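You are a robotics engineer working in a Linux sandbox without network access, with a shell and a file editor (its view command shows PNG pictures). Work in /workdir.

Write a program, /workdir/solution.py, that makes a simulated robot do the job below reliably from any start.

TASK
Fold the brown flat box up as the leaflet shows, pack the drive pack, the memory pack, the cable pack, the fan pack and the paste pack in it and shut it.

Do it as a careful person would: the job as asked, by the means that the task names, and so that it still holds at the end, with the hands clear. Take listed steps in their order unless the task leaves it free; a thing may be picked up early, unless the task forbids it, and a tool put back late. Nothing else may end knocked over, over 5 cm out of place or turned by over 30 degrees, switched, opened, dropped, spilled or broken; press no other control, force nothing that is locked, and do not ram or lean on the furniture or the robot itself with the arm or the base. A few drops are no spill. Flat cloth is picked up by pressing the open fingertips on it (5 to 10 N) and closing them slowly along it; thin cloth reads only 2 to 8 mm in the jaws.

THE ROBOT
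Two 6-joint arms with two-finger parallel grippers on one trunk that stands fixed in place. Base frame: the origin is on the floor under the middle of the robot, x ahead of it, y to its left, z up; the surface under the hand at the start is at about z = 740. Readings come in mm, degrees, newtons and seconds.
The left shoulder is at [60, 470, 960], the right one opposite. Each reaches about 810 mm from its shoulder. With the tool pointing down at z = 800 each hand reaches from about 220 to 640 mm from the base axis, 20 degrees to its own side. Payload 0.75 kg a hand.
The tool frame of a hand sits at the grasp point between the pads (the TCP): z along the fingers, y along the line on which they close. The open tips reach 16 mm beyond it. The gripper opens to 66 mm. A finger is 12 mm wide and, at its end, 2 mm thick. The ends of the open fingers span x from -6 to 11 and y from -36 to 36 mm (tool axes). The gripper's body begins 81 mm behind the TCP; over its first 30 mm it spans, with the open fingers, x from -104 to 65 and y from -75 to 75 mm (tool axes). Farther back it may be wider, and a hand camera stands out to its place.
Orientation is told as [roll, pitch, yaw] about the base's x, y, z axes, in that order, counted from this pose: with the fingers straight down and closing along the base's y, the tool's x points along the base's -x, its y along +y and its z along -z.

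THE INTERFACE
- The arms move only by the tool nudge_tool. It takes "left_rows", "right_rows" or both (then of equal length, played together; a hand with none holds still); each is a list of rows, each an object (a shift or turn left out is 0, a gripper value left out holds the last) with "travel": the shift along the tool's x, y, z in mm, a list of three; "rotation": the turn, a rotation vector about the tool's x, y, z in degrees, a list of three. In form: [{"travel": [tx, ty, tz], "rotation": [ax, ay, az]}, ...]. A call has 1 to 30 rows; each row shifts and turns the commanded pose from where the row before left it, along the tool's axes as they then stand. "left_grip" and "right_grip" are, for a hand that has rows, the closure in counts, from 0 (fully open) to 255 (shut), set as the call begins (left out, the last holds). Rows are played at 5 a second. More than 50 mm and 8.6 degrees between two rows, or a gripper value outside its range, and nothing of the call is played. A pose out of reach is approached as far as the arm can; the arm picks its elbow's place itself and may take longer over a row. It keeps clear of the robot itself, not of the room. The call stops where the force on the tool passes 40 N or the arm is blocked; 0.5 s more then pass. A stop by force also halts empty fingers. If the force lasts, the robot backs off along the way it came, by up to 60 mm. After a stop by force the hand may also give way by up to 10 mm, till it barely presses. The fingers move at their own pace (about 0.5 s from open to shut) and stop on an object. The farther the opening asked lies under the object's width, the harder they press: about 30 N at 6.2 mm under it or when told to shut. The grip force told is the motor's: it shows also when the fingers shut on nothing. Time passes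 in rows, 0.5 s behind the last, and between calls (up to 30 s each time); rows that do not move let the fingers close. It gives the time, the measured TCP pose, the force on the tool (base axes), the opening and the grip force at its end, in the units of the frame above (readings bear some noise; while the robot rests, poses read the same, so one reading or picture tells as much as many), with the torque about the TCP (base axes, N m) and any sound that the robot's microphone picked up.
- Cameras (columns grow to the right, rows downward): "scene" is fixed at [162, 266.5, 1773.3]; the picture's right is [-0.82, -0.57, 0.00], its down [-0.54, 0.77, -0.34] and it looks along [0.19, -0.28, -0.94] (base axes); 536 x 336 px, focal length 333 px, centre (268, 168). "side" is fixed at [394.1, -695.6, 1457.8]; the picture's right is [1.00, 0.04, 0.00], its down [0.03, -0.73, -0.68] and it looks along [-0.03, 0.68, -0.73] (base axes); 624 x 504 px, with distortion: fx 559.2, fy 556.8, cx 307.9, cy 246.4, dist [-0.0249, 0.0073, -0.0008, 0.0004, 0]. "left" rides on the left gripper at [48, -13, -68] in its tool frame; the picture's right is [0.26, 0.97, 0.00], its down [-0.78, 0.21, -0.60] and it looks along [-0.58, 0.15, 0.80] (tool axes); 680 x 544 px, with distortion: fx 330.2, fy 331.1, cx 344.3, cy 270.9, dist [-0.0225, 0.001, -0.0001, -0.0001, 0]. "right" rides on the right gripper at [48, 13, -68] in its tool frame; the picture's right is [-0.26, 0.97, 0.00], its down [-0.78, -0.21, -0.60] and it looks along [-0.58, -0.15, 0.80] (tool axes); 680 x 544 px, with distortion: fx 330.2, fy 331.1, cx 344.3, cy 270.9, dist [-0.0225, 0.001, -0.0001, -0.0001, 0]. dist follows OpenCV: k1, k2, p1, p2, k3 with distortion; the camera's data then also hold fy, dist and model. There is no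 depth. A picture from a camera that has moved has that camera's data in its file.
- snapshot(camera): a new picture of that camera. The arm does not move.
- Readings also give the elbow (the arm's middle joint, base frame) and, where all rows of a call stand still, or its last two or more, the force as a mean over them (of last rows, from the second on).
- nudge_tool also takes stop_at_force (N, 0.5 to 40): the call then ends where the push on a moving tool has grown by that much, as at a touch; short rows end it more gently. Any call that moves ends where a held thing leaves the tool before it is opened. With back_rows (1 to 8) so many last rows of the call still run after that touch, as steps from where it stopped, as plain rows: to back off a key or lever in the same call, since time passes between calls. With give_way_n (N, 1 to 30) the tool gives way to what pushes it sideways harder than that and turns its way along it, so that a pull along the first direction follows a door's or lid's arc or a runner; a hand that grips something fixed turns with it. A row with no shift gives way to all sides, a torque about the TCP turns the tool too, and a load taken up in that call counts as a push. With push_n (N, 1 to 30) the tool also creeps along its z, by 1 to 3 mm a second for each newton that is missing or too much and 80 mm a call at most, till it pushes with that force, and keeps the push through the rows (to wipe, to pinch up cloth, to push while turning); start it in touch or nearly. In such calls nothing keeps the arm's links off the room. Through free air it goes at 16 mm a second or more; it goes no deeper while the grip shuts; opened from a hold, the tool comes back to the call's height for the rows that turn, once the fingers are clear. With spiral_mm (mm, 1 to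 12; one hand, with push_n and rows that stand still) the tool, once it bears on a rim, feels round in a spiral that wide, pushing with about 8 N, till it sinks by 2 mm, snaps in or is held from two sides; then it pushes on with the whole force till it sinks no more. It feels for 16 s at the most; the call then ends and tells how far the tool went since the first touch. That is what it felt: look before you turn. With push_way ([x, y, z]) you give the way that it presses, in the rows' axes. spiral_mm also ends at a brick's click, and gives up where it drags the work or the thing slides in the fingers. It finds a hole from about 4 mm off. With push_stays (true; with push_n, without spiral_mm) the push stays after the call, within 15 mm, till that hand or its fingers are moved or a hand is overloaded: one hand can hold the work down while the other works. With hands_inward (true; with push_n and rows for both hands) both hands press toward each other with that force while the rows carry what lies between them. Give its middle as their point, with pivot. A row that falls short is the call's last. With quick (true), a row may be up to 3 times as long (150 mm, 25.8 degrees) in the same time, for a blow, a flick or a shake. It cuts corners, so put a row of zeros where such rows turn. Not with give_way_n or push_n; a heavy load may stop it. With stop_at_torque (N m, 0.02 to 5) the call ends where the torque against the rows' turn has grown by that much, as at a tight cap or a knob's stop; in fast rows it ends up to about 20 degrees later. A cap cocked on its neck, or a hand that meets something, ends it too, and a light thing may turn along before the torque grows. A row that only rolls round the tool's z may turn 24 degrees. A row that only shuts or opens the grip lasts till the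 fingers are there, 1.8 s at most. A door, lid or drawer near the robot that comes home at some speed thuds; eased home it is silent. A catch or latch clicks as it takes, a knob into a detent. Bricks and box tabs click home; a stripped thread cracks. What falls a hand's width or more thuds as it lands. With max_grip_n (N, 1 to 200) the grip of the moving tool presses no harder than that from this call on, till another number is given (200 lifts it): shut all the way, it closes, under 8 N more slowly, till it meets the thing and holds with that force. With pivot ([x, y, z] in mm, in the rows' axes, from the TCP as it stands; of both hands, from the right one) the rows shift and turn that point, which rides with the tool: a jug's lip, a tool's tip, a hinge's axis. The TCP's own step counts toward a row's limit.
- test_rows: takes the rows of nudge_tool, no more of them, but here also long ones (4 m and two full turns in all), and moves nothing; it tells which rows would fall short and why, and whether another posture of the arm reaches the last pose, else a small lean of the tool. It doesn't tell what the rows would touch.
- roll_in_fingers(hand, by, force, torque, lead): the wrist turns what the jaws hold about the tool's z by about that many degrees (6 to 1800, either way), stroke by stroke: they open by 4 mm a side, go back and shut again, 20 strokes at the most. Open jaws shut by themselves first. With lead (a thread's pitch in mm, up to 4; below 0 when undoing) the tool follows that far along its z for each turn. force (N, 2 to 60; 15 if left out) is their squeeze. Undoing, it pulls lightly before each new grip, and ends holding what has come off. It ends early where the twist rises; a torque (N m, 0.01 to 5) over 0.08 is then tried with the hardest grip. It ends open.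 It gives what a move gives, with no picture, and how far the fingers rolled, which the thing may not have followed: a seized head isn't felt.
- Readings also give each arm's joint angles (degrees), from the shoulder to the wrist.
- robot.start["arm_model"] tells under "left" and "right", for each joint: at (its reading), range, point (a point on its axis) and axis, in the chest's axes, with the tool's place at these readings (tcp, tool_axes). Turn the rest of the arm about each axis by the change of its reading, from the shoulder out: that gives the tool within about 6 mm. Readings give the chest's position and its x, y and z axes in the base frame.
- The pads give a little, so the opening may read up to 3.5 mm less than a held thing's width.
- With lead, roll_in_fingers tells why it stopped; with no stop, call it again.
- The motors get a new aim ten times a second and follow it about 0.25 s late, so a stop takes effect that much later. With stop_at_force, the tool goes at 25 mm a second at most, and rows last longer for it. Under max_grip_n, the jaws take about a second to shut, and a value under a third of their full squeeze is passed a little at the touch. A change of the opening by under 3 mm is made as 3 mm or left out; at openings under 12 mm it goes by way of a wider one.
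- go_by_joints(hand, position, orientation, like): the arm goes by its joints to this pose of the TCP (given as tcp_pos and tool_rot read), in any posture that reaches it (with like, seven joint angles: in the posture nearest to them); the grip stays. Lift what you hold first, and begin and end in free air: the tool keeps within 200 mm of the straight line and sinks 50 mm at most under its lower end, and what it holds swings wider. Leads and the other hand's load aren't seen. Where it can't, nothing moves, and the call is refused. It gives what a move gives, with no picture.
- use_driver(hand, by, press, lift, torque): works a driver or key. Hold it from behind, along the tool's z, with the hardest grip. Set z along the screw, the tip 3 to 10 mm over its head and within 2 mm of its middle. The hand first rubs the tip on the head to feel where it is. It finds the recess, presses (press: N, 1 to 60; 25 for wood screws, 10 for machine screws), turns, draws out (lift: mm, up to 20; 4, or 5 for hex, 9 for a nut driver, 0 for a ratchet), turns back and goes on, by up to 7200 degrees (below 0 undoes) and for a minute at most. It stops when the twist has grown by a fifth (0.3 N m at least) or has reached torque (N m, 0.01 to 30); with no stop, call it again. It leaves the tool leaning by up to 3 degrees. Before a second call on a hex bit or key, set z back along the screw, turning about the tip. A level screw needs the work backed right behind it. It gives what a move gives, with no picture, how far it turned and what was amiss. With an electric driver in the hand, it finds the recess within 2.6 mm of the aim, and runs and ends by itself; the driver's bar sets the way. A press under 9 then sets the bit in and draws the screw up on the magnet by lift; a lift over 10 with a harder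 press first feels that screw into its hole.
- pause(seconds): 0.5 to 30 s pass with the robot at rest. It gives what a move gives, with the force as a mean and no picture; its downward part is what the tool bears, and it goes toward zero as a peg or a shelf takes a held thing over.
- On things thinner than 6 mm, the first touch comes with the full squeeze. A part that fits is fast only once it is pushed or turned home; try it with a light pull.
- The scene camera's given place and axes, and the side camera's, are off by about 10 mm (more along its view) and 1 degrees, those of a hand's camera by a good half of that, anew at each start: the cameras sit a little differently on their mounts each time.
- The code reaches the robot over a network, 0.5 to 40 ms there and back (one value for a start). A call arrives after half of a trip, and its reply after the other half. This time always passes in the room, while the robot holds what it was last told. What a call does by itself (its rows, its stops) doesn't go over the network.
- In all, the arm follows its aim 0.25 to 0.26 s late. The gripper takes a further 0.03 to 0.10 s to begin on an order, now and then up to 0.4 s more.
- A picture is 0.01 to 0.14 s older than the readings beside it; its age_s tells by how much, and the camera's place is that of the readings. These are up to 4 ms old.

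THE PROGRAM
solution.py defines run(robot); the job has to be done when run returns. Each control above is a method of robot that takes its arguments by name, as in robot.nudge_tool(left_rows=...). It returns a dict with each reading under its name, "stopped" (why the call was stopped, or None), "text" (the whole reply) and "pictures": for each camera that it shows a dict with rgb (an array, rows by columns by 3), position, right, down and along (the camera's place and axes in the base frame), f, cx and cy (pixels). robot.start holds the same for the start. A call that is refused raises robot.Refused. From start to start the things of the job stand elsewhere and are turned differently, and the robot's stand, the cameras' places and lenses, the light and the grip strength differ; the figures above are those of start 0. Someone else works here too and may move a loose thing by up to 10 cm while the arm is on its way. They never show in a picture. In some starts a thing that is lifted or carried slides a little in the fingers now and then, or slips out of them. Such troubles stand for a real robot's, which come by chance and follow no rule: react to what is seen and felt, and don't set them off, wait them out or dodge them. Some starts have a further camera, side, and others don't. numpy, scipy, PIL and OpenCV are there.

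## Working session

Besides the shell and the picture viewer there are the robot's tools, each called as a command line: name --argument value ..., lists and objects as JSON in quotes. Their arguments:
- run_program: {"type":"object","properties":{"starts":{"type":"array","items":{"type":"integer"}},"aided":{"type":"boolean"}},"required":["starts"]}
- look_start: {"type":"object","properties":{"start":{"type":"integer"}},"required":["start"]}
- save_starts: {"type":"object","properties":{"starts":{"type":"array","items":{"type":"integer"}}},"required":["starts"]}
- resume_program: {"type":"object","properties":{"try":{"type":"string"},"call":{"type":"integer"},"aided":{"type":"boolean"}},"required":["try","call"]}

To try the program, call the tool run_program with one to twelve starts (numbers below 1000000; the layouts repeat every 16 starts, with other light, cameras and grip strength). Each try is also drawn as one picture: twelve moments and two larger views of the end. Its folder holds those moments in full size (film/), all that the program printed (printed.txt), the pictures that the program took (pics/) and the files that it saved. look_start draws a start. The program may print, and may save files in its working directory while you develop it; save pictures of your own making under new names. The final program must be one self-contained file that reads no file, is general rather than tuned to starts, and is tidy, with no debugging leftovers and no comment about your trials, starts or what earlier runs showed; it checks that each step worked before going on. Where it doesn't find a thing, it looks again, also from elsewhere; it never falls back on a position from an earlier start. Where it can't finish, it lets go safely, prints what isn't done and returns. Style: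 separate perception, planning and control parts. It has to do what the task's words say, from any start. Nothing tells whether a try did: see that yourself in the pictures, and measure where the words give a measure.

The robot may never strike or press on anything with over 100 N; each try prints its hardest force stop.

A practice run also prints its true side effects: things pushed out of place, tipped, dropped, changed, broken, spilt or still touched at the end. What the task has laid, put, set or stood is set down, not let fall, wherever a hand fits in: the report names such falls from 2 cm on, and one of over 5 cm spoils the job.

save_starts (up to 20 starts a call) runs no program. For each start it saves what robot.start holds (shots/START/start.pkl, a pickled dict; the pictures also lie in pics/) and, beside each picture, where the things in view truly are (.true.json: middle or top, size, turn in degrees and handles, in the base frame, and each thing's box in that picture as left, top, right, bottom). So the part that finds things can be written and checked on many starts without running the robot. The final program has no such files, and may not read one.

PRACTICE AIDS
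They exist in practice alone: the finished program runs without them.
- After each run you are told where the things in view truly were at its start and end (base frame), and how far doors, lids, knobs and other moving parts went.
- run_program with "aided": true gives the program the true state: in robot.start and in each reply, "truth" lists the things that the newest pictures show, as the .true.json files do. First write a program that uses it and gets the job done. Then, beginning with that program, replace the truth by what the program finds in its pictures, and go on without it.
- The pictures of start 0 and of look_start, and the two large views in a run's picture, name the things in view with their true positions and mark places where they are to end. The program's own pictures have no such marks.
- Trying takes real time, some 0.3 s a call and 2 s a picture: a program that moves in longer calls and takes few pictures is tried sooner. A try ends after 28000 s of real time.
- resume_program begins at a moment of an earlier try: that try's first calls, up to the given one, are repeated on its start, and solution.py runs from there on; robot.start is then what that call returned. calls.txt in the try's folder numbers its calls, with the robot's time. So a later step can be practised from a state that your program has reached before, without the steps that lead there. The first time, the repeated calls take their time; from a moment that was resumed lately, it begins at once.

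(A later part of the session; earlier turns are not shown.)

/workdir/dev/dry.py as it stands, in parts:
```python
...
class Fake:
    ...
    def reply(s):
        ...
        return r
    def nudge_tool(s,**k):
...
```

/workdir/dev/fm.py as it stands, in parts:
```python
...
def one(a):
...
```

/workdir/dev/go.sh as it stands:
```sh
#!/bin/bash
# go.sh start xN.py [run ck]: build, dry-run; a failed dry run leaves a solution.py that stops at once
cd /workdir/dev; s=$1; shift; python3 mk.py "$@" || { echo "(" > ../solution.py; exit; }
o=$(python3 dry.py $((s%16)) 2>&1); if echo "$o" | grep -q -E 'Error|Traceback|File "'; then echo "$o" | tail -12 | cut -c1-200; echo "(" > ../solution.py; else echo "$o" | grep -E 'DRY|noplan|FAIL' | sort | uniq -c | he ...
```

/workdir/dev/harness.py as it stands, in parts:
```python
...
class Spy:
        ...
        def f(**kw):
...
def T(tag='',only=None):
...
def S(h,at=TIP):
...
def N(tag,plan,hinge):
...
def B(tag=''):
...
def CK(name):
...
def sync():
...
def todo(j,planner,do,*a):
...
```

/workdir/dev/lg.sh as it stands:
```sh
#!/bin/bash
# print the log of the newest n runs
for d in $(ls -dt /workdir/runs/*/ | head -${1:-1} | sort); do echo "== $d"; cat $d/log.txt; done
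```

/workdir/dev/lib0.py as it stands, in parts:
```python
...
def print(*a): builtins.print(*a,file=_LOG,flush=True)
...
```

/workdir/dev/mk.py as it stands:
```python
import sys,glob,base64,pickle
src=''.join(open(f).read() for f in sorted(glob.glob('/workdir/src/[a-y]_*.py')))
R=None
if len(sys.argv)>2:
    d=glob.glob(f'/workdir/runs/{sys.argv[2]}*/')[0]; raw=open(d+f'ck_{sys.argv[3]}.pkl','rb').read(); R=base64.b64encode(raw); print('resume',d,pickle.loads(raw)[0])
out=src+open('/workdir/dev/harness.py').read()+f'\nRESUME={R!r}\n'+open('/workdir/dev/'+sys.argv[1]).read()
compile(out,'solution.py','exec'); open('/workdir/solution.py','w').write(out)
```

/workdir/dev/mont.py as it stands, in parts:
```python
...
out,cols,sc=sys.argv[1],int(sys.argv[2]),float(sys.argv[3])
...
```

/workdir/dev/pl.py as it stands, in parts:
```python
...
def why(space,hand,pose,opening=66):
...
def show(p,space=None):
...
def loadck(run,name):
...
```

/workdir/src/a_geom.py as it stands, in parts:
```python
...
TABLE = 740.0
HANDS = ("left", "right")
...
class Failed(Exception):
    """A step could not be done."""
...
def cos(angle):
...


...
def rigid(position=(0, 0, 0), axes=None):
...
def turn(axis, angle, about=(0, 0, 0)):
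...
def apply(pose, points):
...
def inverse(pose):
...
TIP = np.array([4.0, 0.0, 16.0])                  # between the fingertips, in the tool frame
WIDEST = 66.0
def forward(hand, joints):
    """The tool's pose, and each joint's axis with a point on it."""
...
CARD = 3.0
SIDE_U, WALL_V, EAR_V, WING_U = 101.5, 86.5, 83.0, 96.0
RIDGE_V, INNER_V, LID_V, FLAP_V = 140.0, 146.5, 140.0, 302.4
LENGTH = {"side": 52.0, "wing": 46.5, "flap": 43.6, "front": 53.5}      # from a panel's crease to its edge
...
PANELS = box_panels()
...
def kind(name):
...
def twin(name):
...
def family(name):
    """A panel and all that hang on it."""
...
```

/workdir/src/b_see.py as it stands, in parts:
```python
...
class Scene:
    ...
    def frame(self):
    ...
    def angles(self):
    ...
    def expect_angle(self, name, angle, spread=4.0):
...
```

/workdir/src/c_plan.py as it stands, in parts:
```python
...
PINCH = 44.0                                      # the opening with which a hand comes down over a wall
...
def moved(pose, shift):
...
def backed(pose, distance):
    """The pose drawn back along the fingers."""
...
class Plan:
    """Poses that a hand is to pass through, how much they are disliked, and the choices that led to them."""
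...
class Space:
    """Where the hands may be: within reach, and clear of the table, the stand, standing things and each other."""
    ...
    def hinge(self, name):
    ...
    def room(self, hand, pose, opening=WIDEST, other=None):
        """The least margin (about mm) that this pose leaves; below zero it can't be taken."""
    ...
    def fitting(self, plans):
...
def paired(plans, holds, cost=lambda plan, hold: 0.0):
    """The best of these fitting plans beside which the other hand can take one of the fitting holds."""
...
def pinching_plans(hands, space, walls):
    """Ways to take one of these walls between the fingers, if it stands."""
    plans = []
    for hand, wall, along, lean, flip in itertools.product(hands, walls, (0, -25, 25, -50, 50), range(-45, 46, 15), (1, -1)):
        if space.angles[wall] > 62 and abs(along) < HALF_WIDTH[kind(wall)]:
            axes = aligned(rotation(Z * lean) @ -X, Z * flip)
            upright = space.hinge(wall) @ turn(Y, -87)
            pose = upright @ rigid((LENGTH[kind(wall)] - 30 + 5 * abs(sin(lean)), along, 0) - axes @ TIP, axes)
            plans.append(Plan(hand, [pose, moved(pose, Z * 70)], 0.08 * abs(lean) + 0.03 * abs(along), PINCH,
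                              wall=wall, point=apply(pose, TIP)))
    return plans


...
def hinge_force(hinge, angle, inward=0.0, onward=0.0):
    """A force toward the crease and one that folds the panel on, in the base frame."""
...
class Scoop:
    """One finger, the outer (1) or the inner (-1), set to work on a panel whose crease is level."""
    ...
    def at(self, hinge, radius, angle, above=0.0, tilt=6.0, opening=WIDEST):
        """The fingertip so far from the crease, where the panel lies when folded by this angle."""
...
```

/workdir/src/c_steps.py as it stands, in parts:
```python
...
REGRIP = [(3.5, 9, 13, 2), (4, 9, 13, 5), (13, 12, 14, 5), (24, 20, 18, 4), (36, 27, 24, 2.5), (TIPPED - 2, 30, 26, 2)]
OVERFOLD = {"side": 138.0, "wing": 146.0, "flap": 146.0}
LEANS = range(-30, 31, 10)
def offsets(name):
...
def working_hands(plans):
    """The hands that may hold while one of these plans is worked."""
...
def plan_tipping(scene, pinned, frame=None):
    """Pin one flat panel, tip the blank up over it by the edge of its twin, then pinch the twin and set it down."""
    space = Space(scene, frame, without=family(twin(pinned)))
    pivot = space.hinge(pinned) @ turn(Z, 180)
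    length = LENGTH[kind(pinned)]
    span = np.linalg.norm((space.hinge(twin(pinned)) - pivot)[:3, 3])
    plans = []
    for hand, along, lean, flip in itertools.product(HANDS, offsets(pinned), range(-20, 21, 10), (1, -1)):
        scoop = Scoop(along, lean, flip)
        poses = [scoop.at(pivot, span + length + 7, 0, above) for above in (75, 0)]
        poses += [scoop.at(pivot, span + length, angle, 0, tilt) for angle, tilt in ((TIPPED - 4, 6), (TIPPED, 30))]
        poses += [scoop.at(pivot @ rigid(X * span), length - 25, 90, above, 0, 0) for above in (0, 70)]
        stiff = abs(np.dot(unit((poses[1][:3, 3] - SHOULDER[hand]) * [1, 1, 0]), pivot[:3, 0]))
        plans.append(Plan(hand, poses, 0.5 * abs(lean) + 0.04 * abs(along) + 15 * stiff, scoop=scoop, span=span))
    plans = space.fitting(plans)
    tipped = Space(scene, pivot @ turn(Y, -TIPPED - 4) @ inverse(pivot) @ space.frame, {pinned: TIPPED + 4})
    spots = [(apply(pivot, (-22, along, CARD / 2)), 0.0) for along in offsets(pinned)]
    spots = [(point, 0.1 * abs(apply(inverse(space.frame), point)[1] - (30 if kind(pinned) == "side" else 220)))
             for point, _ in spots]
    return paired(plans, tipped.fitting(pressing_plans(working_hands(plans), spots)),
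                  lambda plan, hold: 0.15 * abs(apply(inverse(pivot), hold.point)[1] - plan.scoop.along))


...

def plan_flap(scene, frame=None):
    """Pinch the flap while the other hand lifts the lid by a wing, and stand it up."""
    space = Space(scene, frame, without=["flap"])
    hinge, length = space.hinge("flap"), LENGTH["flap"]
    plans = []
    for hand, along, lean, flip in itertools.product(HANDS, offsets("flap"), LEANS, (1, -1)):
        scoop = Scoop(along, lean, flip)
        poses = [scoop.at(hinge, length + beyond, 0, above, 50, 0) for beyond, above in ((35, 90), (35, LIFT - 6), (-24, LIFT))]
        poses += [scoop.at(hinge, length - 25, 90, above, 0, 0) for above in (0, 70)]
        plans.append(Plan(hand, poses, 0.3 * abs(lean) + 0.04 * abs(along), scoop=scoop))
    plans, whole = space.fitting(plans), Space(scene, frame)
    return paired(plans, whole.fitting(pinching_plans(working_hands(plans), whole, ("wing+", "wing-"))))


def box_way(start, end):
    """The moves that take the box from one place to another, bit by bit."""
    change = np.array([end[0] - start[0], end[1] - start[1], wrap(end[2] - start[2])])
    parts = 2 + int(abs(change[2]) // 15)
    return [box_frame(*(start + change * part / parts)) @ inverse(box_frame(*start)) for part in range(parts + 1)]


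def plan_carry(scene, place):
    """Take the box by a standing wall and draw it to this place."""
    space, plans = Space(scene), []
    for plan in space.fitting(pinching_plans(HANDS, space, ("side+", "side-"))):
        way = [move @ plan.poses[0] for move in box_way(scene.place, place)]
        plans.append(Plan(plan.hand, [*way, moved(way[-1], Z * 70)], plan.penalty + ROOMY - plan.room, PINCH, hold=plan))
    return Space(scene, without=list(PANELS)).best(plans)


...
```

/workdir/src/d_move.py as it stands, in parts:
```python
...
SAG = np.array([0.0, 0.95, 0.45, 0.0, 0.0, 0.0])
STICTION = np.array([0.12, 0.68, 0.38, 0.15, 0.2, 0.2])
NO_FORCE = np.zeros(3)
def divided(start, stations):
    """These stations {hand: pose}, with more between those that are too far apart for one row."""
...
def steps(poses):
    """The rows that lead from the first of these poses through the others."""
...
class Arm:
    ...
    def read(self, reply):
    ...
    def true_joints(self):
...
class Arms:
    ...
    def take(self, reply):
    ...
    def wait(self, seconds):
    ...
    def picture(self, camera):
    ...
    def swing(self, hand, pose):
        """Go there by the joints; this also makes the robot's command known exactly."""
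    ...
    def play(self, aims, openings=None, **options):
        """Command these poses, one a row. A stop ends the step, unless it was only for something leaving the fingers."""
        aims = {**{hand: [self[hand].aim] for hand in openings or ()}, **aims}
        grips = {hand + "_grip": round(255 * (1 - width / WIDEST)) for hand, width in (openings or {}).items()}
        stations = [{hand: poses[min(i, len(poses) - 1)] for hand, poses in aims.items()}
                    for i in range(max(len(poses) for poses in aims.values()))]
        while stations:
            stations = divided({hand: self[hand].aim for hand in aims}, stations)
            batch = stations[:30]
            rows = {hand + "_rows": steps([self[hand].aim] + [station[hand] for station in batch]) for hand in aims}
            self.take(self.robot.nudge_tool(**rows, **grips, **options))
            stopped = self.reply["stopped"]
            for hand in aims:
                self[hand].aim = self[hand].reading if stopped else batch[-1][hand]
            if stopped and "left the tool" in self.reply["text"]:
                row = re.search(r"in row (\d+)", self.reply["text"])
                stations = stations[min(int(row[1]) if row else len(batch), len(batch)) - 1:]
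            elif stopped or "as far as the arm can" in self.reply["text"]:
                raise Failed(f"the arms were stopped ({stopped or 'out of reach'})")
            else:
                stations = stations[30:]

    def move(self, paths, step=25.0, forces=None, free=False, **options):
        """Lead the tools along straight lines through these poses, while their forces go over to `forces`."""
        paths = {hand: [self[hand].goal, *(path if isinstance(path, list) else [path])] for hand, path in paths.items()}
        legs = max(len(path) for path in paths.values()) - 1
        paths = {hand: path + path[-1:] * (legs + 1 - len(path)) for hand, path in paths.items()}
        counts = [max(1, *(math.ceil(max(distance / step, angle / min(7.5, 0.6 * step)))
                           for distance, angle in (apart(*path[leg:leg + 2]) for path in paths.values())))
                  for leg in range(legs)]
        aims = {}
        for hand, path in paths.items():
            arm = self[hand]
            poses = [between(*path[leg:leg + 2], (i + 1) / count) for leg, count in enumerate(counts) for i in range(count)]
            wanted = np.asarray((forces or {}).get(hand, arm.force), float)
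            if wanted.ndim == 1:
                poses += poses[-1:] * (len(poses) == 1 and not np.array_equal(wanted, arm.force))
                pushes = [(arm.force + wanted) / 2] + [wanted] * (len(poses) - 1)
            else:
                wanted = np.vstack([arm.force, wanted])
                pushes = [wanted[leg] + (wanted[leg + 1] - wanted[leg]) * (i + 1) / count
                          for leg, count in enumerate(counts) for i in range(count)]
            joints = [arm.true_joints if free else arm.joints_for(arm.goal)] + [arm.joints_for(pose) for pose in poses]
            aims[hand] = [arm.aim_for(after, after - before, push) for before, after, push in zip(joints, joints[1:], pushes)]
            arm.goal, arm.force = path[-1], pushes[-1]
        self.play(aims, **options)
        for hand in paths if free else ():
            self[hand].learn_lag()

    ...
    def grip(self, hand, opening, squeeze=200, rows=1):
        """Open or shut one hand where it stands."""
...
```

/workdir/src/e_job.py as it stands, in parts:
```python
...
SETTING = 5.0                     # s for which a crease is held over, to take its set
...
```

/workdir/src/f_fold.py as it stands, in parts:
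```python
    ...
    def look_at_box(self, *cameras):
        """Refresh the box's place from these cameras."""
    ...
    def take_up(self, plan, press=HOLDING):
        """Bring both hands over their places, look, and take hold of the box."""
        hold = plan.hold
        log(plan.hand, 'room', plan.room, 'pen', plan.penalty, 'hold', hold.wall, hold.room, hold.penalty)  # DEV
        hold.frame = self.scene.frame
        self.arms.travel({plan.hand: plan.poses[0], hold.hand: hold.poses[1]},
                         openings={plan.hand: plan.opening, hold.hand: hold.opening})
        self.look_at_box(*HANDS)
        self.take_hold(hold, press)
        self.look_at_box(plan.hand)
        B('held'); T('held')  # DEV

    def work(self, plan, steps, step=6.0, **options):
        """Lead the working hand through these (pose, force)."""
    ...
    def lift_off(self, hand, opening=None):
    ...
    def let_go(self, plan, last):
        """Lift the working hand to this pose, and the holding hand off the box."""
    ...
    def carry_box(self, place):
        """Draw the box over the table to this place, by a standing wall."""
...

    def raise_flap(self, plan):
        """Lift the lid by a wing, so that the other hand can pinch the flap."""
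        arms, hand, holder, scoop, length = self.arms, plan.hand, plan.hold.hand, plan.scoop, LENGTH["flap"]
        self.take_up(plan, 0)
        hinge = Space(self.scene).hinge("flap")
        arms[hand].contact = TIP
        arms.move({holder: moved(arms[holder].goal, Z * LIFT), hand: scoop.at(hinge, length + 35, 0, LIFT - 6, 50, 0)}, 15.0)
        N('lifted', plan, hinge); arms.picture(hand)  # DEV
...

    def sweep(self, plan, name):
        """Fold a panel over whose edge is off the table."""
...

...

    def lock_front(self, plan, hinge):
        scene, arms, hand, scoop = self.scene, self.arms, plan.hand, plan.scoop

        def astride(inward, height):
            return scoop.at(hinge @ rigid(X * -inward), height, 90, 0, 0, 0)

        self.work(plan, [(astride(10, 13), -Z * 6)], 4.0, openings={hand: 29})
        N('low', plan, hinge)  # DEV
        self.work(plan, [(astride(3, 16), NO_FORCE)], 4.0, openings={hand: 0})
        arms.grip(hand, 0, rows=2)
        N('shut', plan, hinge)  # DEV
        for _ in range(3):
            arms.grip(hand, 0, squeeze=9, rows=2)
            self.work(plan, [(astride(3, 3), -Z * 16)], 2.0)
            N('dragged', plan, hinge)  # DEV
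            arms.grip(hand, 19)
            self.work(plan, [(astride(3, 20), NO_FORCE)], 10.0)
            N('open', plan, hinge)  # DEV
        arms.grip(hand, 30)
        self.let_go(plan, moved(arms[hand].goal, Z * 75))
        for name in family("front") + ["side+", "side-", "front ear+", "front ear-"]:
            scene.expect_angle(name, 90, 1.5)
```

```bash
cd /workdir
python3 - <<'EOF'
import re
p='/workdir/src/c_steps.py'; s=open(p).read()
a=s.index('def plan_flap('); b=s.index('def box_way(')
s=s[:a]+'''PITCH = 12.0                      # how far the tray is tipped forward so that the lid leaves the table
DROOP = {"back": -2.5, "lid": -1.5}


def pitching(frame, angle=PITCH):
    """The move that tips the tray about its lower front edge."""
    return turn(frame[:3, 0], angle, apply(frame, (0, -WALL_V - CARD / 2, 0)))


def lid_panel_way(scene, name, scoop, frame=None):
    """The poses for a wing or the flap: over, beside and round its edge in the air, then on the table by its angle."""
    flat = Space(scene, frame, {"back": 0, "lid": 0})
    raised = Space(scene, pitching(flat.frame) @ flat.frame, DROOP).hinge(name)
    length = LENGTH[kind(name)]
    reaching = [scoop.at(raised, length + beyond, 0, above, 50, 0) for beyond, above in ((34, 70), (34, 0), (-30, 0))]
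    return reaching, lambda angle, above=0.0: scoop.at(flat.hinge(name), length - 24, angle, above, 90 - angle, 0)


def plan_lid_panel(scene, name, frame=None):
    """Pinch a wing or the flap while the other hand tips the tray, set its crease down and fold it over."""
    space, plans = Space(scene, frame, without=[name]), []
    for hand, along, lean, flip in itertools.product(HANDS, offsets(name), LEANS, (1, -1)):
        scoop = Scoop(along, lean, flip)
        reaching, folded = lid_panel_way(scene, name, scoop, frame)
        poses = reaching + [folded(90), folded(OVERFOLD[kind(name)]), folded(90, 70)]
        plans.append(Plan(hand, poses, 0.3 * abs(lean) + 0.04 * abs(along), 20.0, scoop=scoop))
    plans, whole = space.fitting(plans), Space(scene, frame)
    holds = pinching_plans(working_hands(plans), whole, ["front"])
    for hold in holds:
        hold.poses.append(pitching(whole.frame) @ hold.poses[0])
    return paired(plans, whole.fitting(holds))


'''+s[b:]
s=s.replace('OVERFOLD = {"side": 138.0, "wing": 146.0, "flap": 146.0}','OVERFOLD = {"side": 138.0, "wing": 142.0, "flap": 142.0}')
open(p,'w').write(s)
p='/workdir/src/c_plan.py'; s=open(p).read()
s=s.replace('''            upright = space.hinge(wall) @ turn(Y, -87)
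''','''            upright = space.hinge(wall) @ (rigid(X * -3.3) @ turn(Y, -90) if wall == "front" else turn(Y, -87))
''')
open(p,'w').write(s)
EOF
cat dev/fm.py
```

```text
"""fm.py 'expr' state xs ys yaws : feasibility map; expr uses sc"""
exec(open('/workdir/dev/pl.py').read())
from multiprocessing import Pool
TRAY=CREASES[:3]+['side+','side-','front ear+','front ear-','back ear+','back ear-']
STATES={'flat':{}, 'half':{'side+':28,'side-':50},'sides':{'side+':82,'side-':82},'ears':{'side+':82,'side-':82,**{k:80 for k in CREASES if 'ear' in k}},'tray':{k:90 for k in TRAY}}
STATES['wings']={**STATES['tray'],'wing+':87,'wing-':87}; STATES['all']={**STATES['wings'],'flap':87}
def one(a):
    expr,state,place=a; sc.mean[33:]=0; sc.expect_place(place)
    for k,v in STATES[state].items(): sc.expect_angle(k,v)
    p=eval(expr)
    return '  . ' if p is None else '%s%3d'%(p.hand[0],getattr(p,'worth',p.score))
if __name__=='__main__':
    state,xs,ys,yaws=sys.argv[1],*map(eval,sys.argv[2:5])
    with Pool(2) as P:
        for expr in sys.argv[5:]:
            t=time.time(); print(expr,'y',ys,'| yaw',yaws)
            for x in xs:
                r=P.map(one,[(expr,state,(x,y,yaw)) for yaw in yaws for y in ys],1); n=len(ys); print(x,' | '.join(' '.join(r[i*n:i*n+n]) for i in range(len(yaws))))
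            print('  %.1f s each'%((time.time()-t)*2/len(xs)/len(ys)/len(yaws)))
```

```bash
cd /workdir && time python3 dev/fm.py tray '(340,380,420,460)' '(-150,-90,-30,30)' '(-20,0,20)' 'plan_lid_panel(sc,"flap")' 'plan_lid_panel(sc,"wing+")' 'plan_lid_panel(sc,"wing-")'
```

```text
plan_lid_panel(sc,"flap") y (-150, -90, -30, 30) | yaw (-20, 0, 20)
340   .    .    .    .  |   .    .    .    .  |   .    .    .    . 
380   .    .    .    .  |   .    .    .    .  |   .    .    .    . 
420   .    .    .    .  |   .    .    .    .  |   .    .    .    . 
460   .    .    .    .  |   .    .    .    .  |   .    .    .    . 
  0.3 s each
plan_lid_panel(sc,"wing+") y (-150, -90, -30, 30) | yaw (-20, 0, 20)
340   .    .    .    .  |   .    .    .    .  |   .    .    .    . 
380   .    .    .    .  |   .    .    .    .  |   .    .    .    . 
420   .    .    .    .  |   .    .    .    .  |   .    .    .    . 
460   .    .    .    .  |   .    .    .    .  |   .    .    .    . 
  0.2 s each
plan_lid_panel(sc,"wing-") y (-150, -90, -30, 30) | yaw (-20, 0, 20)
340   .    .    .    .  |   .    .    .    .  |   .    .    .    . 
380   .    .    .    .  |   .    .    .    .  |   .    .    .    . 
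420   .    .    .    .  |   .    .    .    .  |   .    .    .    . 
460   .    .    .    .  |   .    .    .    .  |   .    .    .    . 
  0.2 s each
real	0m16.898s
user	0m31.555s
sys	0m0.231s
```

```bash
cd /workdir && cat > dev/t1.py <<'EOF'
exec(open('/workdir/dev/fm.py').read().split("if __name__")[0])
one(('None','tray',(400,-30,0)))
for name in ('flap','wing+','wing-'):
  sp=Space(sc,None,without=[name])
  for lean in (-20,0,20):
   for flip in (1,-1):
    s=Scoop(0,lean,flip); r,f=lid_panel_way(sc,name,s)
    print(name,lean,flip,[why(sp,'left',p,20) for p in r+[f(90),f(120),f(135),f(142),f(90,70)]])
w=Space(sc); hs=w.fitting(pinching_plans(HANDS,w,['front'])); print(len(hs)); show(hs[0])
EOF
python3 dev/t1.py
```

```text
flap -20 1 ['jnt4 68', 'jnt4 64', 'jnt4 52', 'jnt4 25', 'str 62', 'jnt1 46', 'tab 13', 'jnt4 48']
flap -20 -1 ['jnt4 67', 'stand 45', 'stand 45', 'jnt4 24', 'stand 45', 'stand 45', 'tab 3', 'jnt4 46']
flap 0 1 ['str 73', 'str 75', 'str 75', 'str 65', 'str 50', 'jnt1 33', 'jnt1 23', 'str 63']
flap 0 -1 ['jnt5 42', 'jnt5 67', 'jnt5 62', 'jnt5 41', 'str 51', 'jnt1 35', 'jnt1 25', 'jnt5 41']
flap 20 1 ['str 59', 'str 61', 'str 60', 'str 51', 'jnt1 34', 'jnt1 14', 'tab 3', 'str 50']
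flap 20 -1 ['jnt5 26', 'jnt5 42', 'jnt5 34', 'jnt5 22', 'jnt1 36', 'jnt1 17', 'jnt1 6', 'jnt5 25']
wing+ -20 1 ['far', 'far', 'far', 'str 48', 'jnt4 -10', 'jnt3 8', 'jnt3 14', 'str 46']
wing+ -20 -1 ['far', 'far', 'far', 'str 48', 'jnt4 -8', 'jnt3 3', 'tab 9', 'str 47']
wing+ 0 1 ['far', 'far', 'far', 'str 38', 'jnt4 34', 'jnt4 45', 'tab 37', 'str 36']
wing+ 0 -1 ['far', 'far', 'far', 'str 40', 'jnt5 -6', 'jnt4 44', 'tab 37', 'str 37']
wing+ 20 1 ['far', 'far', 'far', 'str 25', 'str 49', 'jnt1 48', 'tab 9', 'str 23']
wing+ 20 -1 ['far', 'far', 'far', 'str 27', 'jnt5 -6', 'jnt5 22', 'tab 19', 'str 25']
wing- -20 1 ['stand 12', 'stand -57', 'stand -41', 'stand 33', 'str 44', 'jnt1 24', 'jnt1 13', 'jnt5 41']
wing- -20 -1 ['stand 6', 'stand -63', 'stand -37', 'stand 33', 'jnt1 43', 'jnt1 23', 'tab 9', 'str 59']
wing- 0 1 ['stand 11', 'stand -46', 'stand -37', 'stand 33', 'str 55', 'jnt1 38', 'jnt1 27', 'jnt5 66']
wing- 0 -1 ['stand 11', 'stand -49', 'stand -37', 'stand 33', 'str 54', 'jnt1 36', 'jnt1 26', 'str 70']
wing- 20 1 ['stand 12', 'stand -44', 'stand -37', 'jnt4 32', 'str 64', 'jnt1 47', 'tab 9', 'jnt4 54']
wing- 20 -1 ['stand 12', 'stand -43', 'stand -39', 'jnt4 32', 'str 63', 'jnt1 46', 'tab 19', 'jnt4 55']
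49
  right room 20 pen 0  lean 0 ['thing7 20', 'str 41']
```

```bash
cd /workdir && python3 - <<'EOF'
p='/workdir/src/c_steps.py'; s=open(p).read()
a=s.index('PITCH = 12.0'); b=s.index('def box_way(')
s=s[:a]+'''TIPPING = {"wing": (45.0, 22.0), "flap": (16.0, 26.0)}     # the tray's tilt, and the angle at which the panel is pinched
BITE = 27.0                       # how far a panel goes in between the fingers


def tipped(space, name, share=1.0):
    """The box's frame when it is tipped over its far edge, so that a wing or the flap leaves the table."""
    if name == "flap":
        reach = FLAP_V + WALL_V + CARD / 2
    else:
        reach = WING_U + max(SIDE_U + CARD / 2, WING_U + LENGTH["wing"] * cos(space.angles[twin(name)]))
    hinge = space.hinge(name)
    return turn(hinge[:3, 1], -share * TIPPING[kind(name)][0], apply(hinge, (-reach, 0, -CARD / 2))) @ space.frame


def pinching_panel(space, name, scoop, angle, share=0.0):
    """The pose that has a wing or the flap in its fingers, folded by this angle, with the box tipped by that share."""
    hinge = tipped(space, name, share) @ inverse(space.frame) @ space.hinge(name)
    return scoop.at(hinge, LENGTH[kind(name)] - BITE, angle, 0, 90 - angle, 0)


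def plan_lid_panel(scene, name, frame=None):
    """Pinch a wing or the flap while the other hand tips the tray, set its crease down and fold it over."""
    space, plans = Space(scene, frame, {"back": 0, "lid": 0}, without=[name]), []
    for hand, along, lean, flip in itertools.product(HANDS, offsets(name), LEANS, (1, -1)):
        scoop = Scoop(along, lean, flip)
        pinch = pinching_panel(space, name, scoop, TIPPING[kind(name)][1], 1.0)
        poses = [backed(pinch, 65), pinch] + [pinching_panel(space, name, scoop, angle) for angle in (90, OVERFOLD[kind(name)])]
        plans.append(Plan(hand, poses + [moved(poses[2], Z * 70)], 0.3 * abs(lean) + 0.04 * abs(along), 20.0, scoop=scoop))
    plans, whole = space.fitting(plans), Space(scene, frame)
    holds = whole.fitting(pinching_plans(working_hands(plans), whole, ["front"]))
    for hold in holds:
        hold.poses.append(tipped(space, name) @ inverse(space.frame) @ hold.poses[0])
        hold.room = min(hold.room, Space.room(space, hold.hand, hold.poses[-1], 20.0, bare=True))
    return paired(plans, [hold for hold in holds if hold.room > 0])


'''+s[b:]
s=s.replace("tipped = Space(scene, pivot","raised = Space(scene, pivot").replace("tipped.fitting(","raised.fitting(")
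s=s.replace("min(hold.room, Space.room(space, hold.hand, hold.poses[-1], 20.0, bare=True))","min(hold.room, bare.room(hold.hand, hold.poses[-1], 20.0))").replace('''    holds = whole.fitting(pinching_plans(working_hands(plans), whole, ["front"]))
''','''    holds, bare = whole.fitting(pinching_plans(working_hands(plans), whole, ["front"])), Space(scene, without=list(PANELS))
''')
open(p,'w').write(s)
EOF
time python3 dev/fm.py tray '(340,380,420,460)' '(-150,-90,-30,30)' '(-20,0,20)' 'plan_lid_panel(sc,"flap")' 'plan_lid_panel(sc,"wing+")' 'plan_lid_panel(sc,"wing-")'
```

```text
plan_lid_panel(sc,"flap") y (-150, -90, -30, 30) | yaw (-20, 0, 20)
340 l 30 l 37 l 39 l 39 | l 26 l 38 l 39 l 39 | l 19 l 37 l 37 l 37
380 l 23 l 35 l 38 l 39 | l 23 l 37 l 39 l 39 |   .  l 33 l 38 l 38
420 l 19 l 33 l 37 l 39 | l 14 l 34 l 38 l 39 |   .  l 28 l 39 l 38
460 l 14 l 24 l 34 l 37 |   .  l 28 l 37 l 38 |   .  l 22 l 37 l 38
  0.1 s each
plan_lid_panel(sc,"wing+") y (-150, -90, -30, 30) | yaw (-20, 0, 20)
340   .    .    .    .  | l 27 l 38 l 38 l 35 |   .    .    .    . 
380   .    .    .    .  |   .  l 19 l 30 l 26 |   .  l 25 l 26 l 26
420   .    .    .    .  |   .    .    .    .  | l 34 l 39 l 39 l 38
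460   .    .    .    .  |   .    .    .    .  | l 34 l 37 l 39 l 38
  0.1 s each
plan_lid_panel(sc,"wing-") y (-150, -90, -30, 30) | yaw (-20, 0, 20)
340   .  l 23 l 34 l 38 | l 21 l 20 l 18 l  7 |   .    .    .    . 
380   .    .  l 19 l 29 | l 30 l 30 l 29 l 18 |   .    .    .    . 
420   .    .    .    .  | l 24 l 32 l 35 l 21 | l 11 l 20 l 12   . 
460   .    .    .    .  | l 13 l 21 l 22   .  | l 14 l 23   .    . 
  0.1 s each
real	0m7.270s
user	0m12.899s
sys	0m0.113s
```

```bash
cd /workdir && python3 - <<'EOF'
p='/workdir/src/f_fold.py'; s=open(p).read()
a=s.index('    def raise_flap('); b=s.index('    def sweep(')
s=s[:a]+'''    def fold_lid_panel(self, plan, name):
        """Tip the tray by its front wall, pinch a wing or the flap in the air, set it down and fold it over."""
        scene, arms = self.scene, self.arms
        self.take_up(plan, 0)
        hand, holder, first = plan.hand, plan.hold.hand, TIPPING[kind(name)][1]
        space = Space(scene, angles={"back": 0, "lid": 0})
        grasp = inverse(space.frame) @ arms[holder].goal
        arms[hand].contact = TIP
        arms.move({holder: [tipped(space, name, share) @ grasp for share in (0.25, 0.5, 0.75, 1.0)]}, 15.0, free=True)
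        pinch = pinching_panel(space, name, plan.scoop, first, 1.0)
        N('tipped', plan, space.hinge(name)); arms.picture(hand)  # DEV
        arms.move({hand: pinch}, 15.0, free=True)
        N('round', plan, space.hinge(name)); arms.picture(hand)  # DEV
        arms.grip(hand, 0, rows=2)
        N('pinched', plan, space.hinge(name)); arms.picture(hand)  # DEV
        shares = (0.75, 0.5, 0.25, 0.0)
        arms.move({holder: [tipped(space, name, share) @ grasp for share in shares],
                   hand: [pinching_panel(space, name, plan.scoop, 90 + share * (first - 90), share) for share in shares]}, 15.0)
        N('down', plan, space.hinge(name))  # DEV
        self.work(plan, [(pinching_panel(space, name, plan.scoop, angle), -Z * 4)
                         for angle in (105, 120, 132, OVERFOLD[kind(name)])], 10.0)
        arms.wait(SETTING)
        N('over', plan, space.hinge(name))  # DEV
        self.work(plan, [(pinching_panel(space, name, plan.scoop, angle), NO_FORCE) for angle in (125, 108, 90)], 15.0)
        arms.grip(hand, PINCH)
        self.let_go(plan, moved(arms[hand].goal, Z * 70))
        scene.expect_angle(name, 84, 6)

'''+s[b:]
s=s.replace("openings={plan.hand: plan.opening, hold.hand: hold.opening})","openings={plan.hand: getattr(plan, 'start_opening', plan.opening), hold.hand: hold.opening})")
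a=s.index('    def lock_front(')
s=s[:a]+'''    def lock_front(self, plan, hinge):
        """Squeeze the rolled wall together, and push its inner half down till the tabs click."""
        scene, arms, hand = self.scene, self.arms, plan.hand

        def astride(inward, height):
            return plan.scoop.at(hinge @ rigid(X * -inward), height, 90, 0, 0, 0)

        arms.heard = ""
        self.work(plan, [(astride(9, 4), -Z * 9)], 4.0, openings={hand: 28})
        N('low', plan, hinge)  # DEV
        self.work(plan, [(astride(5, 9), NO_FORCE)], 4.0, openings={hand: 0})
        if arms.grip(hand, 0, rows=2) > 11:
            self.work(plan, [(astride(5, 11), Z * 8)], 4.0)
        N('shut', plan, hinge)  # DEV
        shut = arms[hand].pose
        self.work(plan, [(shut, NO_FORCE)], max_grip_n=8)
        self.work(plan, [(moved(shut, Z * -2), -Z * 20)] * 6)
        N('dragged', plan, hinge)  # DEV
        self.work(plan, [(arms[hand].pose, NO_FORCE)], openings={hand: 26})
        top = moved(shut, Z * (TABLE + 55 - apply(shut, TIP)[2]))
        self.work(plan, [(moved(top, Z * 14), NO_FORCE)], 20.0, max_grip_n=200)
        N('over', plan, hinge)  # DEV
        if arms.heard.count("click") < 2:
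            arms.grip(hand, 0)
            self.work(plan, [(top, -Z * 12)] + [(top, -Z * 24)] * 4, 8.0)
            N('pressed', plan, hinge)  # DEV
        self.let_go(plan, moved(top, Z * 30))
        for name in family("front") + ["side+", "side-", "front ear+", "front ear-"]:
            scene.expect_angle(name, 90, 1.5)
'''
open(p,'w').write(s)
p='/workdir/src/c_steps.py'; s=open(p).read()
s=s.replace("0.04 * abs(along), 20.0, scoop=scoop))\n    plans, whole = space.fitting(plans), Space(scene, frame)\n    holds, bare","0.04 * abs(along), 20.0, scoop=scoop,\n                          start_opening=WIDEST))\n    plans, whole = space.fitting(plans), Space(scene, frame)\n    holds, bare")
s=s.replace('''pinching_plans(HANDS, space, ("side+", "side-"))):''','''pinching_plans(HANDS, space, ("side+", "side-", "front"))):''')
open(p,'w').write(s)
EOF
cat > dev/x14.py <<'EOF'
def main(j):
    scene,arms=j.scene,j.arms
    j.lift_off('left',PINCH); arms.move({'right':moved(arms['right'].goal,Z*40)})
    for n in family("front") + ["side+", "side-", "front ear+", "front ear-"]: scene.expect_angle(n,90,1.5)
    j.look_at_box('left','right','scene'); B('now'); T('now')
    j.carry_box((400,-50,8)); CK('carried')
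    for n in ('flap','wing+','wing-'):
        todo(j,plan_lid_panel,j.fold_lid_panel,n); CK(n)
EOF
dev/go.sh 1 x14.py 039 above
```

```text
resume /workdir/runs/039_start1/ 207
built
```

resume_program --try "039_start1" --call 207 --aided true

```text
start 1: the program ran to its end; ended at 413 s after 98 calls; force stops 0; side effects: none; picture: runs/040_start1/film.png
truly, at the start (base frame, mm): brown flat box middle [411.0, -69.0, 741.0], turned -12.0 degrees; drive pack middle [428.0, 339.0, 748.0], turned -74.0 degrees; brown flat box inside top [412.0, -67.0, 743.0], turned -12.0 degrees; memory pack middle [293.0, 329.0, 748.0], turned -3.0 degrees; cable pack middle [481.0, -332.0, 749.0], turned -141.0 degrees; fan pack middle [430.0, -488.0, 749.0], turned 110.0 degrees; paste pack middle [575.0, 380.0, 749.0], turned -101.0 degrees; brown flat box front wall middle [388.0, -180.0, 741.0], turned to -0.0 degrees (shut 90.0, open 0.0); brown flat box wall top middle [381.0, -209.0, 741.0], turned to -0.0 degrees (shut 90.0, open 0.0); brown flat box inner wall middle [375.0, -238.0, 741.0], turned to -0.0 degrees (shut 90.0, open 0.0); brown flat box left front ear middle [263.0, -153.0, 741.0], turned to -0.0 degrees (shut 90.0, open 0.0); brown flat box left lid wing middle [343.0, 175.0, 741.0], turned to 0.0 degrees (shut 90.0, open 0.0); brown flat box right front ear middle [513.0, -206.0, 741.0], turned to -0.0 degrees (shut 90.0, open 0.0); brown flat box left side middle [286.0, -42.0, 741.0], turned to 0.0 degrees (shut 90.0, open 0.0); brown flat box left back ear middle [309.0, 68.0, 741.0], turned to 0.0 degrees (shut 90.0, open 0.0); brown flat box right side middle [537.0, -96.0, 741.0], turned to 0.0 degrees (shut 90.0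, open 0.0)
truly, at the end (base frame, mm): brown flat box middle [408.0, -55.0, 741.0], turned 7.0 degrees; drive pack middle [426.0, 344.0, 748.0], turned -81.0 degrees; brown flat box inside top [408.0, -54.0, 743.0], turned 7.0 degrees; memory pack middle [283.0, 329.0, 748.0], turned -15.0 degrees; cable pack middle [481.0, -332.0, 749.0], turned -141.0 degrees; fan pack middle [430.0, -488.0, 749.0], turned 110.0 degrees; paste pack middle [575.0, 380.0, 749.0], turned -101.0 degrees; brown flat box wall top middle [418.0, -138.0, 795.0], turned to 77.7 degrees (shut 90.0, open 0.0); brown flat box inner wall middle [418.0, -134.0, 770.0], turned to 101.4 degrees (shut 90.0, open 0.0); brown flat box left front ear middle [346.0, -147.0, 769.0], turned to 89.6 degrees (shut 90.0, open 0.0); brown flat box front wall middle [418.0, -141.0, 768.0], turned to 89.6 degrees (shut 90.0, open 0.0); brown flat box left lid wing middle [280.0, 155.0, 762.0], turned to 81.0 degrees (shut 90.0, open 0.0); brown flat box left side middle [306.0, -68.0, 768.0], turned to 88.7 degrees (shut 90.0, open 0.0); brown flat box right front ear middle [490.0, -129.0, 769.0], turned to 89.6 degrees (shut 90.0, open 0.0); brown flat box left back ear middle [325.0, 21.0, 769.0], turned to 83.8 degrees (shut 90.0, open 0.0); brown flat box lid middle [380.0, 164.0, 742.0], turned to -0.8 degrees (shut 90.0, open 0.0)
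truly, parts that move: brown flat box front wall turns from 90 (shut) to 0 (open) degrees: -0 at the start, -0 to 90.1 on the way, 89.6 at the end; brown flat box wall top turns from 90 (shut) to 0 (open) degrees: -0 at the start, -0 to 80.2 on the way, 77.7 at the end; brown flat box inner wall turns from 90 (shut) to 0 (open) degrees: -0 at the start, -0 to 102.9 on the way, 101.4 at the end; brown flat box left front ear turns from 90 (shut) to 0 (open) degrees: -0 at the start, -0 to 89.9 on the way, 89.6 at the end; brown flat box left lid wing turns from 90 (shut) to 0 (open) degrees: 0 at the start, 0 to 139.2 on the way, 81 at the end; brown flat box right front ear turns from 90 (shut) to 0 (open) degrees: -0 at the start, -0 to 89.7 on the way, 89.6 at the end; brown flat box left side turns from 90 (shut) to 0 (open) degrees: 0 at the start, 0 to 88.8 on the way, 88.7 at the end; brown flat box left back ear turns from 90 (shut) to 0 (open) degrees: 0 at the start, 0 to 84.1 on the way, 83.8 at the end
```

```bash
cd /workdir && dev/lg.sh | cut -c1-250
```

```text
== /workdir/runs/040_start1/
      est now [423.5 -30.4   2. ] front=87 ridge=93 inner=93 back=1 lid=-1 side+=91 front ear+=90 back ear+=68 wing+=-1 side-=88 front ear-=87 back ear-=84 wing-=1
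[214] now (423, -35, 741, 1, 0) bwall=2 fwall=90 innerwall=100 -bear=84 -wing=1 -side=88 +bear=68 +side=89 walltop=80
carry right side- [423.5 -30.4   2. ] -> [400 -50   8] 20.0 0.0
pinch 1.9 32.9
      est felt [400.8 -50.1   7.7] front=87 ridge=93 inner=93 back=1 lid=-1 side+=91 front ear+=90 back ear+=68 wing+=-1 side-=88 front ear-=87 back ear-=84
      est seen [401.4 -54.7   7.6] front=88 ridge=93 inner=93 back=1 lid=-1 side+=91 front ear+=88 back ear+=68 wing+=-1 side-=88 front ear-=87 back ear-=84
[227] carried (402, -58, 741, 7, 0) bwall=2 fwall=90 innerwall=100 -bear=84 -fear=90 -side=88 +bear=68 +side=89 walltop=80
CK carried 227 t 313.0 pics 6
>> plan_lid_panel flap
left room 20.0 pen 0.0 hold front 15.8 0.0
pinch 8.4 33.7
      est held [400.3 -51.    7.2] front=88 ridge=93 inner=93 back=2 lid=-1 side+=89 front ear+=88 back ear+=69 wing+=-1 side-=88 front ear-=87 back ear-=84
[236] held (402, -57, 742, 7, 0) fwall=90 innerwall=101 -bear=84 -side=89 +bear=68 +fear=90 +side=89 walltop=80
[237] tipped tip(r183,75° y6) F-0,3 w66/0 | (402, -59, 765, 7, 16) fwall=90 innerwall=101 -bear=84 -side=89 lid=-2 +fear=90 +side=89 walltop=80
[239] round tip(r132,88° y-2) F3,3 w66/0 | (402, -59, 765, 7, 16) fwall=90 innerwall=101 -side=89 lid=-2 +fear=90 +side=89 walltop=80
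[241] pinched tip(r131,88° y-3) F2,2 w2/33 | (402, -59, 764, 7, 15) fwall=90 innerwall=101 -side=89 lid=2 flap=17 +fear=90 +side=89 walltop=79
[243] down tip(r31,80° y-3) F7,2 w2/33 | (408, -63, 743, 8, 1) fwall=90 innerwall=101 -side=89 lid=2 flap=83 +fear=90 +side=89 walltop=79
[245] over tip(r23,116° y-2) F11,4 w2/33 | (407, -62, 742, 8, 1) fwall=90 innerwall=101 -side=89 lid=1 flap=136 +fear=90 +side=89 walltop=79
      est after [406.3 -51.5   7.7] front=89 ridge=93 inner=93 back=1 lid=-1 flap=78 side+=90 front ear+=88 back ear+=69 side-=88 front ear-=87 back ear-=84
[253] done (405, -55, 741, 7, 0) fwall=90 innerwall=100 -wing=1 -side=89 lid=-1 flap=79 +side=89 walltop=79
CK flap 253 t 343.1 pics 14
>> plan_lid_panel wing+
left room 14.7 pen 0.0 hold front 18.9 0.0
pinch 8.2 32.8
      est held [405.3 -50.6   7.9] front=91 ridge=79 inner=100 back=1 flap=78 side+=89 front ear+=88 back ear+=69 side-=89 front ear-=87 back ear-=84 wing-=1
[262] held (405, -54, 742, 7, 0) fwall=90 innerwall=101 -bear=84 -fear=90 -side=89 +bear=68 +fear=90 +side=89 walltop=79
[263] tipped tip(r264,90° y8) F-11,-4 w66/0 | (366, -59, 841, 7, 44) fwall=90 innerwall=102 -bear=84 -fear=90 -side=89 +fear=90 +side=89 walltop=79
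[265] round tip(r202,95° y3) F12,0 w66/0 | (367, -60, 841, 8, 44) fwall=90 innerwall=102 -side=89 lid=-1 flap=79 +bear=68 +side=89 walltop=79
[267] pinched tip(r201,95° y2) F12,0 w2/33 | (366, -59, 841, 8, 44) fwall=90 innerwall=102 -side=89 lid=-3 flap=79 +bear=68 +wing=21 +side=89 walltop=79
[269] down tip(r39,92° y2) F1,4 w2/33 | (406, -56, 742, 7, 0) fwall=90 innerwall=102 -side=89 lid=-1 flap=79 +bear=68 +wing=89 +side=89 walltop=79
[271] over tip(r39,139° y1) F-1,2 w2/32 | (411, -58, 742, 6, 0) bwall=3 fwall=90 innerwall=102 lid=-2 flap=79 +bear=68 +wing=141 +side=89 walltop=79
      est after [407.1 -50.5   7.5] front=90 ridge=78 inner=100 back=1 lid=-1 flap=78 side+=89 front ear+=87 back ear+=69 wing+=83 side-=88 front ear-=87 back ear-=84 wing-=2
[279] done (406, -54, 741, 7, 0) fwall=90 innerwall=101 -side=89 lid=-3 flap=79 +fear=90 +wing=82 +side=89 walltop=78
CK wing+ 279 t 377.1 pics 22
>> plan_lid_panel wing-
left room 12.2 pen 1.1 hold front 18.2 3.1
pinch 8.2 32.8
      est held [406.9 -50.    7.4] front=90 ridge=78 inner=101 back=1 lid=-2 flap=79 side+=88 front ear+=90 back ear+=69 wing+=82 side-=89 front ear-=87 back ear-=84 wing-=3
[288] held (406, -54, 742, 7, 0) bwall=2 fwall=90 innerwall=102 -bear=84 -fear=90 -side=89 +fear=90 +side=89 walltop=78
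[289] tipped tip(r239,87° y28) F-3,0 w66/0 | (440, -48, 815, 7, 44) fwall=90 innerwall=102 -bear=84 -fear=90 -wing=1 -side=89 +fear=90 +side=89 walltop=78
[291] round tip(r177,95° y28) F1,3 w66/0 | (439, -48, 815, 7, 44) bwall=2 fwall=90 innerwall=102 -bear=84 -wing=1 -side=89 lid=-2 +side=89 walltop=78
[293] pinched tip(r175,92° y29) F1,2 w2/33 | (442, -50, 815, 5, 44) bwall=4 fwall=90 innerwall=102 -bear=84 -wing=17 -side=89 lid=-6 +side=89 walltop=78
[295] down tip(r38,83° y28) F4,7 w2/33 | (416, -62, 743, 6, 1) fwall=90 innerwall=102 -bear=84 -wing=87 -side=89 flap=79 walltop=78
[297] over tip(r35,136° y29) F5,6 w2/33 | (409, -57, 742, 7, 1) fwall=90 innerwall=102 -bear=84 -wing=139 -side=89 flap=79 walltop=78
      est after [407.8 -51.8   7.6] front=90 ridge=77 inner=101 lid=-2 flap=78 side+=89 front ear+=87 back ear+=69 wing+=83 side-=88 front ear-=87 back ear-=84 wing-=80
[305] done (408, -55, 741, 7, 0) fwall=90 innerwall=101 -bear=84 -fear=90 -wing=81 -side=89 lid=-1 +fear=90 walltop=78
CK wing- 305 t 413.0 pics 30
```

```bash
cd /workdir && cat > dev/t1.py <<'EOF'
exec(open('/workdir/dev/fm.py').read().split("if __name__")[0])
loadck('040','flap'); name='wing+'
sp=Space(sc,None,{'back':0,'lid':0}); p=plan_lid_panel(sc,name); show(p)
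for a in (90,142): print(apply(inverse(sp.hinge(name))@pinching_panel(sp,name,p.scoop,a),TIP))
print(sp.hinge(name),BITE,LENGTH)
EOF
python3 dev/t1.py; ls runs/040_start1/pics; grep -n "BITE" solution.py
```

```text
  left room 15 pen 0 {'along': 0, 'lean': 0, 'flip': 1, 'finger': 1} lean 23 ['str 15', 'str 30', 'str 43', 'thing18 29', 'str 41']
  right room 19 pen 0  lean 0 ['thing7 19', 'str 41', 'stand 38']
[-0. -0. 18.]
[-15.  -0.  11.]
[[  1.  -0.   0. 470.]
 [  0.   1.   0. 195.]
 [  0.   0.   1. 742.]
 [  0.   0.   0.   1.]] 27.0 {'side': 52.0, 'wing': 46.5, 'flap': 43.6, 'front': 53.5}
255_left.json
255_left.png
256_right.json
256_right.png
257_scene.json
257_scene.png
259_right.json
259_right.png
269_scene.json
269_scene.png
270_right.json
270_right.png
272_left.json
272_left.png
273_right.json
273_right.png
279_left.json
279_left.png
281_left.json
281_left.png
283_left.json
283_left.png
285_left.json
285_left.png
296_left.json
296_left.png
297_scene.json
297_scene.png
299_left.json
299_left.png
300_right.json
300_right.png
306_left.json
306_left.png
308_left.json
308_left.png
310_left.json
310_left.png
312_left.json
312_left.png
323_left.json
323_left.png
324_scene.json
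324_scene.png
326_left.json
326_left.png
327_right.json
327_right.png
333_left.json
333_left.png
335_left.json
335_left.png
337_left.json
337_left.png
339_left.json
339_left.png
350_left.json
350_left.png
351_scene.json
351_scene.png
963:BITE = 27.0                       # how far a panel goes in between the fingers
979:    return scoop.at(hinge, LENGTH[kind(name)] - BITE, angle, 0, 90 - angle, 0)
```

```bash
cd /workdir && cat >> dev/t1.py <<'EOF'
d=glob.glob('/workdir/runs/040*/')[0]
for f in ('308','310','312'):
    q=pic(d+'pics/%s_left.png'%f); P=forward('left',sc.true_joints(q))[0]; print(f,apply(inverse(sp.hinge(name))@P,TIP))
print([apply(inverse(sp.hinge(name))@x,TIP) for x in p.poses])
EOF
python3 dev/t1.py | tail -4; sed -n '255,272p' runs/040_start1/calls.txt | cut -c1-200; cat dev/mont.py
```

```text
308 [-39.   4. 264.]
310 [-59.   0. 201.]
312 [-59.   1. 201.]
[array([-37.,  -0., 245.]), array([-62.,  -0., 185.]), array([-0., -0., 18.]), array([-15.,  -0.,  11.]), array([-0., -0., 88.])]
255 346.7 s snapshot
256 346.8 s snapshot
257 348.6 s nudge_tool
258 349.3 s nudge_tool
259 350.0 s nudge_tool
260 350.7 s nudge_tool
261 352.0 s nudge_tool
262 352.0 s snapshot
263 354.2 s nudge_tool
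264 354.2 s snapshot
265 355.8 s nudge_tool
266 355.8 s snapshot
267 357.1 s nudge_tool
268 357.1 s snapshot
269 360.4 s nudge_tool
270 363.4 s nudge_tool
271 368.9 s pause
272 371.2 s nudge_tool
#!/usr/bin/env python3
"""mont.py out cols scale files... (file may have :r for rot180, :x0,y0,x1,y1 crop)"""
import sys,cv2,numpy as np,os
out,cols,sc=sys.argv[1],int(sys.argv[2]),float(sys.argv[3])
ims=[]
for f in sys.argv[4:]:
    p=f.split(':'); im=cv2.imread(p[0])
    for o in p[1:]:
        if o=='r': im=cv2.rotate(im,cv2.ROTATE_180)
        elif o=='g': im=(255*(im/255.)**0.55).astype(np.uint8)
        else:
            a=list(map(int,o.split(','))); im=im[a[1]:a[3],a[0]:a[2]]
    im=cv2.resize(im,None,fx=sc,fy=sc,interpolation=cv2.INTER_CUBIC if sc>1 else cv2.INTER_AREA)
    cv2.putText(im,os.path.basename(p[0])[:-4],(3,14),0,0.5,(0,255,255),1)
    ims.append(im)
H=max(i.shape[0] for i in ims);W=max(i.shape[1] for i in ims)
R=(len(ims)+cols-1)//cols
M=np.zeros((R*H,cols*W,3),np.uint8)
for k,i in enumerate(ims): M[k//cols*H:k//cols*H+i.shape[0],k%cols*W:k%cols*W+i.shape[1]]=i
cv2.imwrite(out,M)
```

```bash
cd /workdir
python3 - <<'EOF'
p='/workdir/src/d_move.py'; s=open(p).read()
a=s.index('        aims = {**{hand: [self[hand].aim] for hand in openings'); b=s.index('    def move(')
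s=s[:a]+'''        aims = {**{hand: [self[hand].aim] for hand in openings or ()}, **aims}
        grips = {hand + "_grip": round(255 * (1 - width / WIDEST)) for hand, width in (openings or {}).items()}
        stations = [{hand: poses[min(i, len(poses) - 1)] for hand, poses in aims.items()}
                    for i in range(max(len(poses) for poses in aims.values()))]
        while stations:
            stations = divided({hand: self[hand].aim for hand in stations[0]}, stations)
            batch, before = stations[:30], {hand: self[hand].aim for hand in HANDS}
            rows = {hand + "_rows": steps([before[hand]] + [station[hand] for station in batch]) for hand in batch[0]}
            self.take(self.robot.nudge_tool(**rows, **grips, **options))
            stopped = self.reply["stopped"]
            for hand in HANDS:
                self[hand].aim = self[hand].reading if stopped else batch[-1].get(hand, before[hand])
            if stopped and "left the tool" in self.reply["text"]:
                row = re.search(r"in row (\\d+)", self.reply["text"])
                stations = [{**before, **station} for station in stations[min(int(row[1]) if row else 30, len(batch)) - 1:]]
            elif stopped or "as far as the arm can" in self.reply["text"]:
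                raise Failed(f"the arms were stopped ({stopped or 'out of reach'})")
            else:
                stations = stations[30:]

'''+s[b:]
open(p,'w').write(s)
EOF
cat > dev/x15.py <<'EOF'
def main(j):
    scene,arms=j.scene,j.arms
    for h in HANDS:
        arms[h].lag=np.array([SAG + STICTION, SAG - STICTION]); arms.swing(h,moved(arms[h].pose,Z*20)); S(h)
    sp=Space(scene,None,{'back':0,'lid':0},without=['flap']); hinge=sp.hinge('flap')
    plans=[]
    for flip in (1,-1):
        s=Scoop(0,0,flip); plans.append(Plan('left',[s.at(hinge,40,60,60,6,0),s.at(hinge,34,175,0,6,0)],0,0.0,scoop=s))
    w=Space(scene); plan=paired(sp.fitting(plans),w.fitting(pinching_plans(['right'],w,['front'])))
    j.take_up(plan,6); s=plan.scoop; arms['left'].contact=TIP
    hinge=Space(scene,None,{'back':0,'lid':0}).hinge('flap')
    arms.move({'left':s.at(hinge,34,55,0,6,0)},free=True); N('beside',plan,hinge)
    for a in (90,110,130,145,160,172,178):
        j.work(plan,[(s.at(hinge,35,a-5,0,6,0),hinge_force(hinge,a,4,9))]); N('a%d'%a,plan,hinge)
    j.work(plan,[(s.at(hinge,35,173,0,6,0),hinge_force(hinge,180,0,20))]); arms.wait(5); N('hard',plan,hinge); arms.picture('left')
    j.work(plan,[(s.at(hinge,35,a,0,6,0),NO_FORCE) for a in (150,120,90,65)],10.0)
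    j.let_go(plan,s.at(hinge,35,65,70,6,0)); arms.picture('left'); T('end'); sync(); CK('flat')
EOF
dev/go.sh 1 x15.py 040 wing-
```

```text
resume /workdir/runs/040_start1/ 305
built
```

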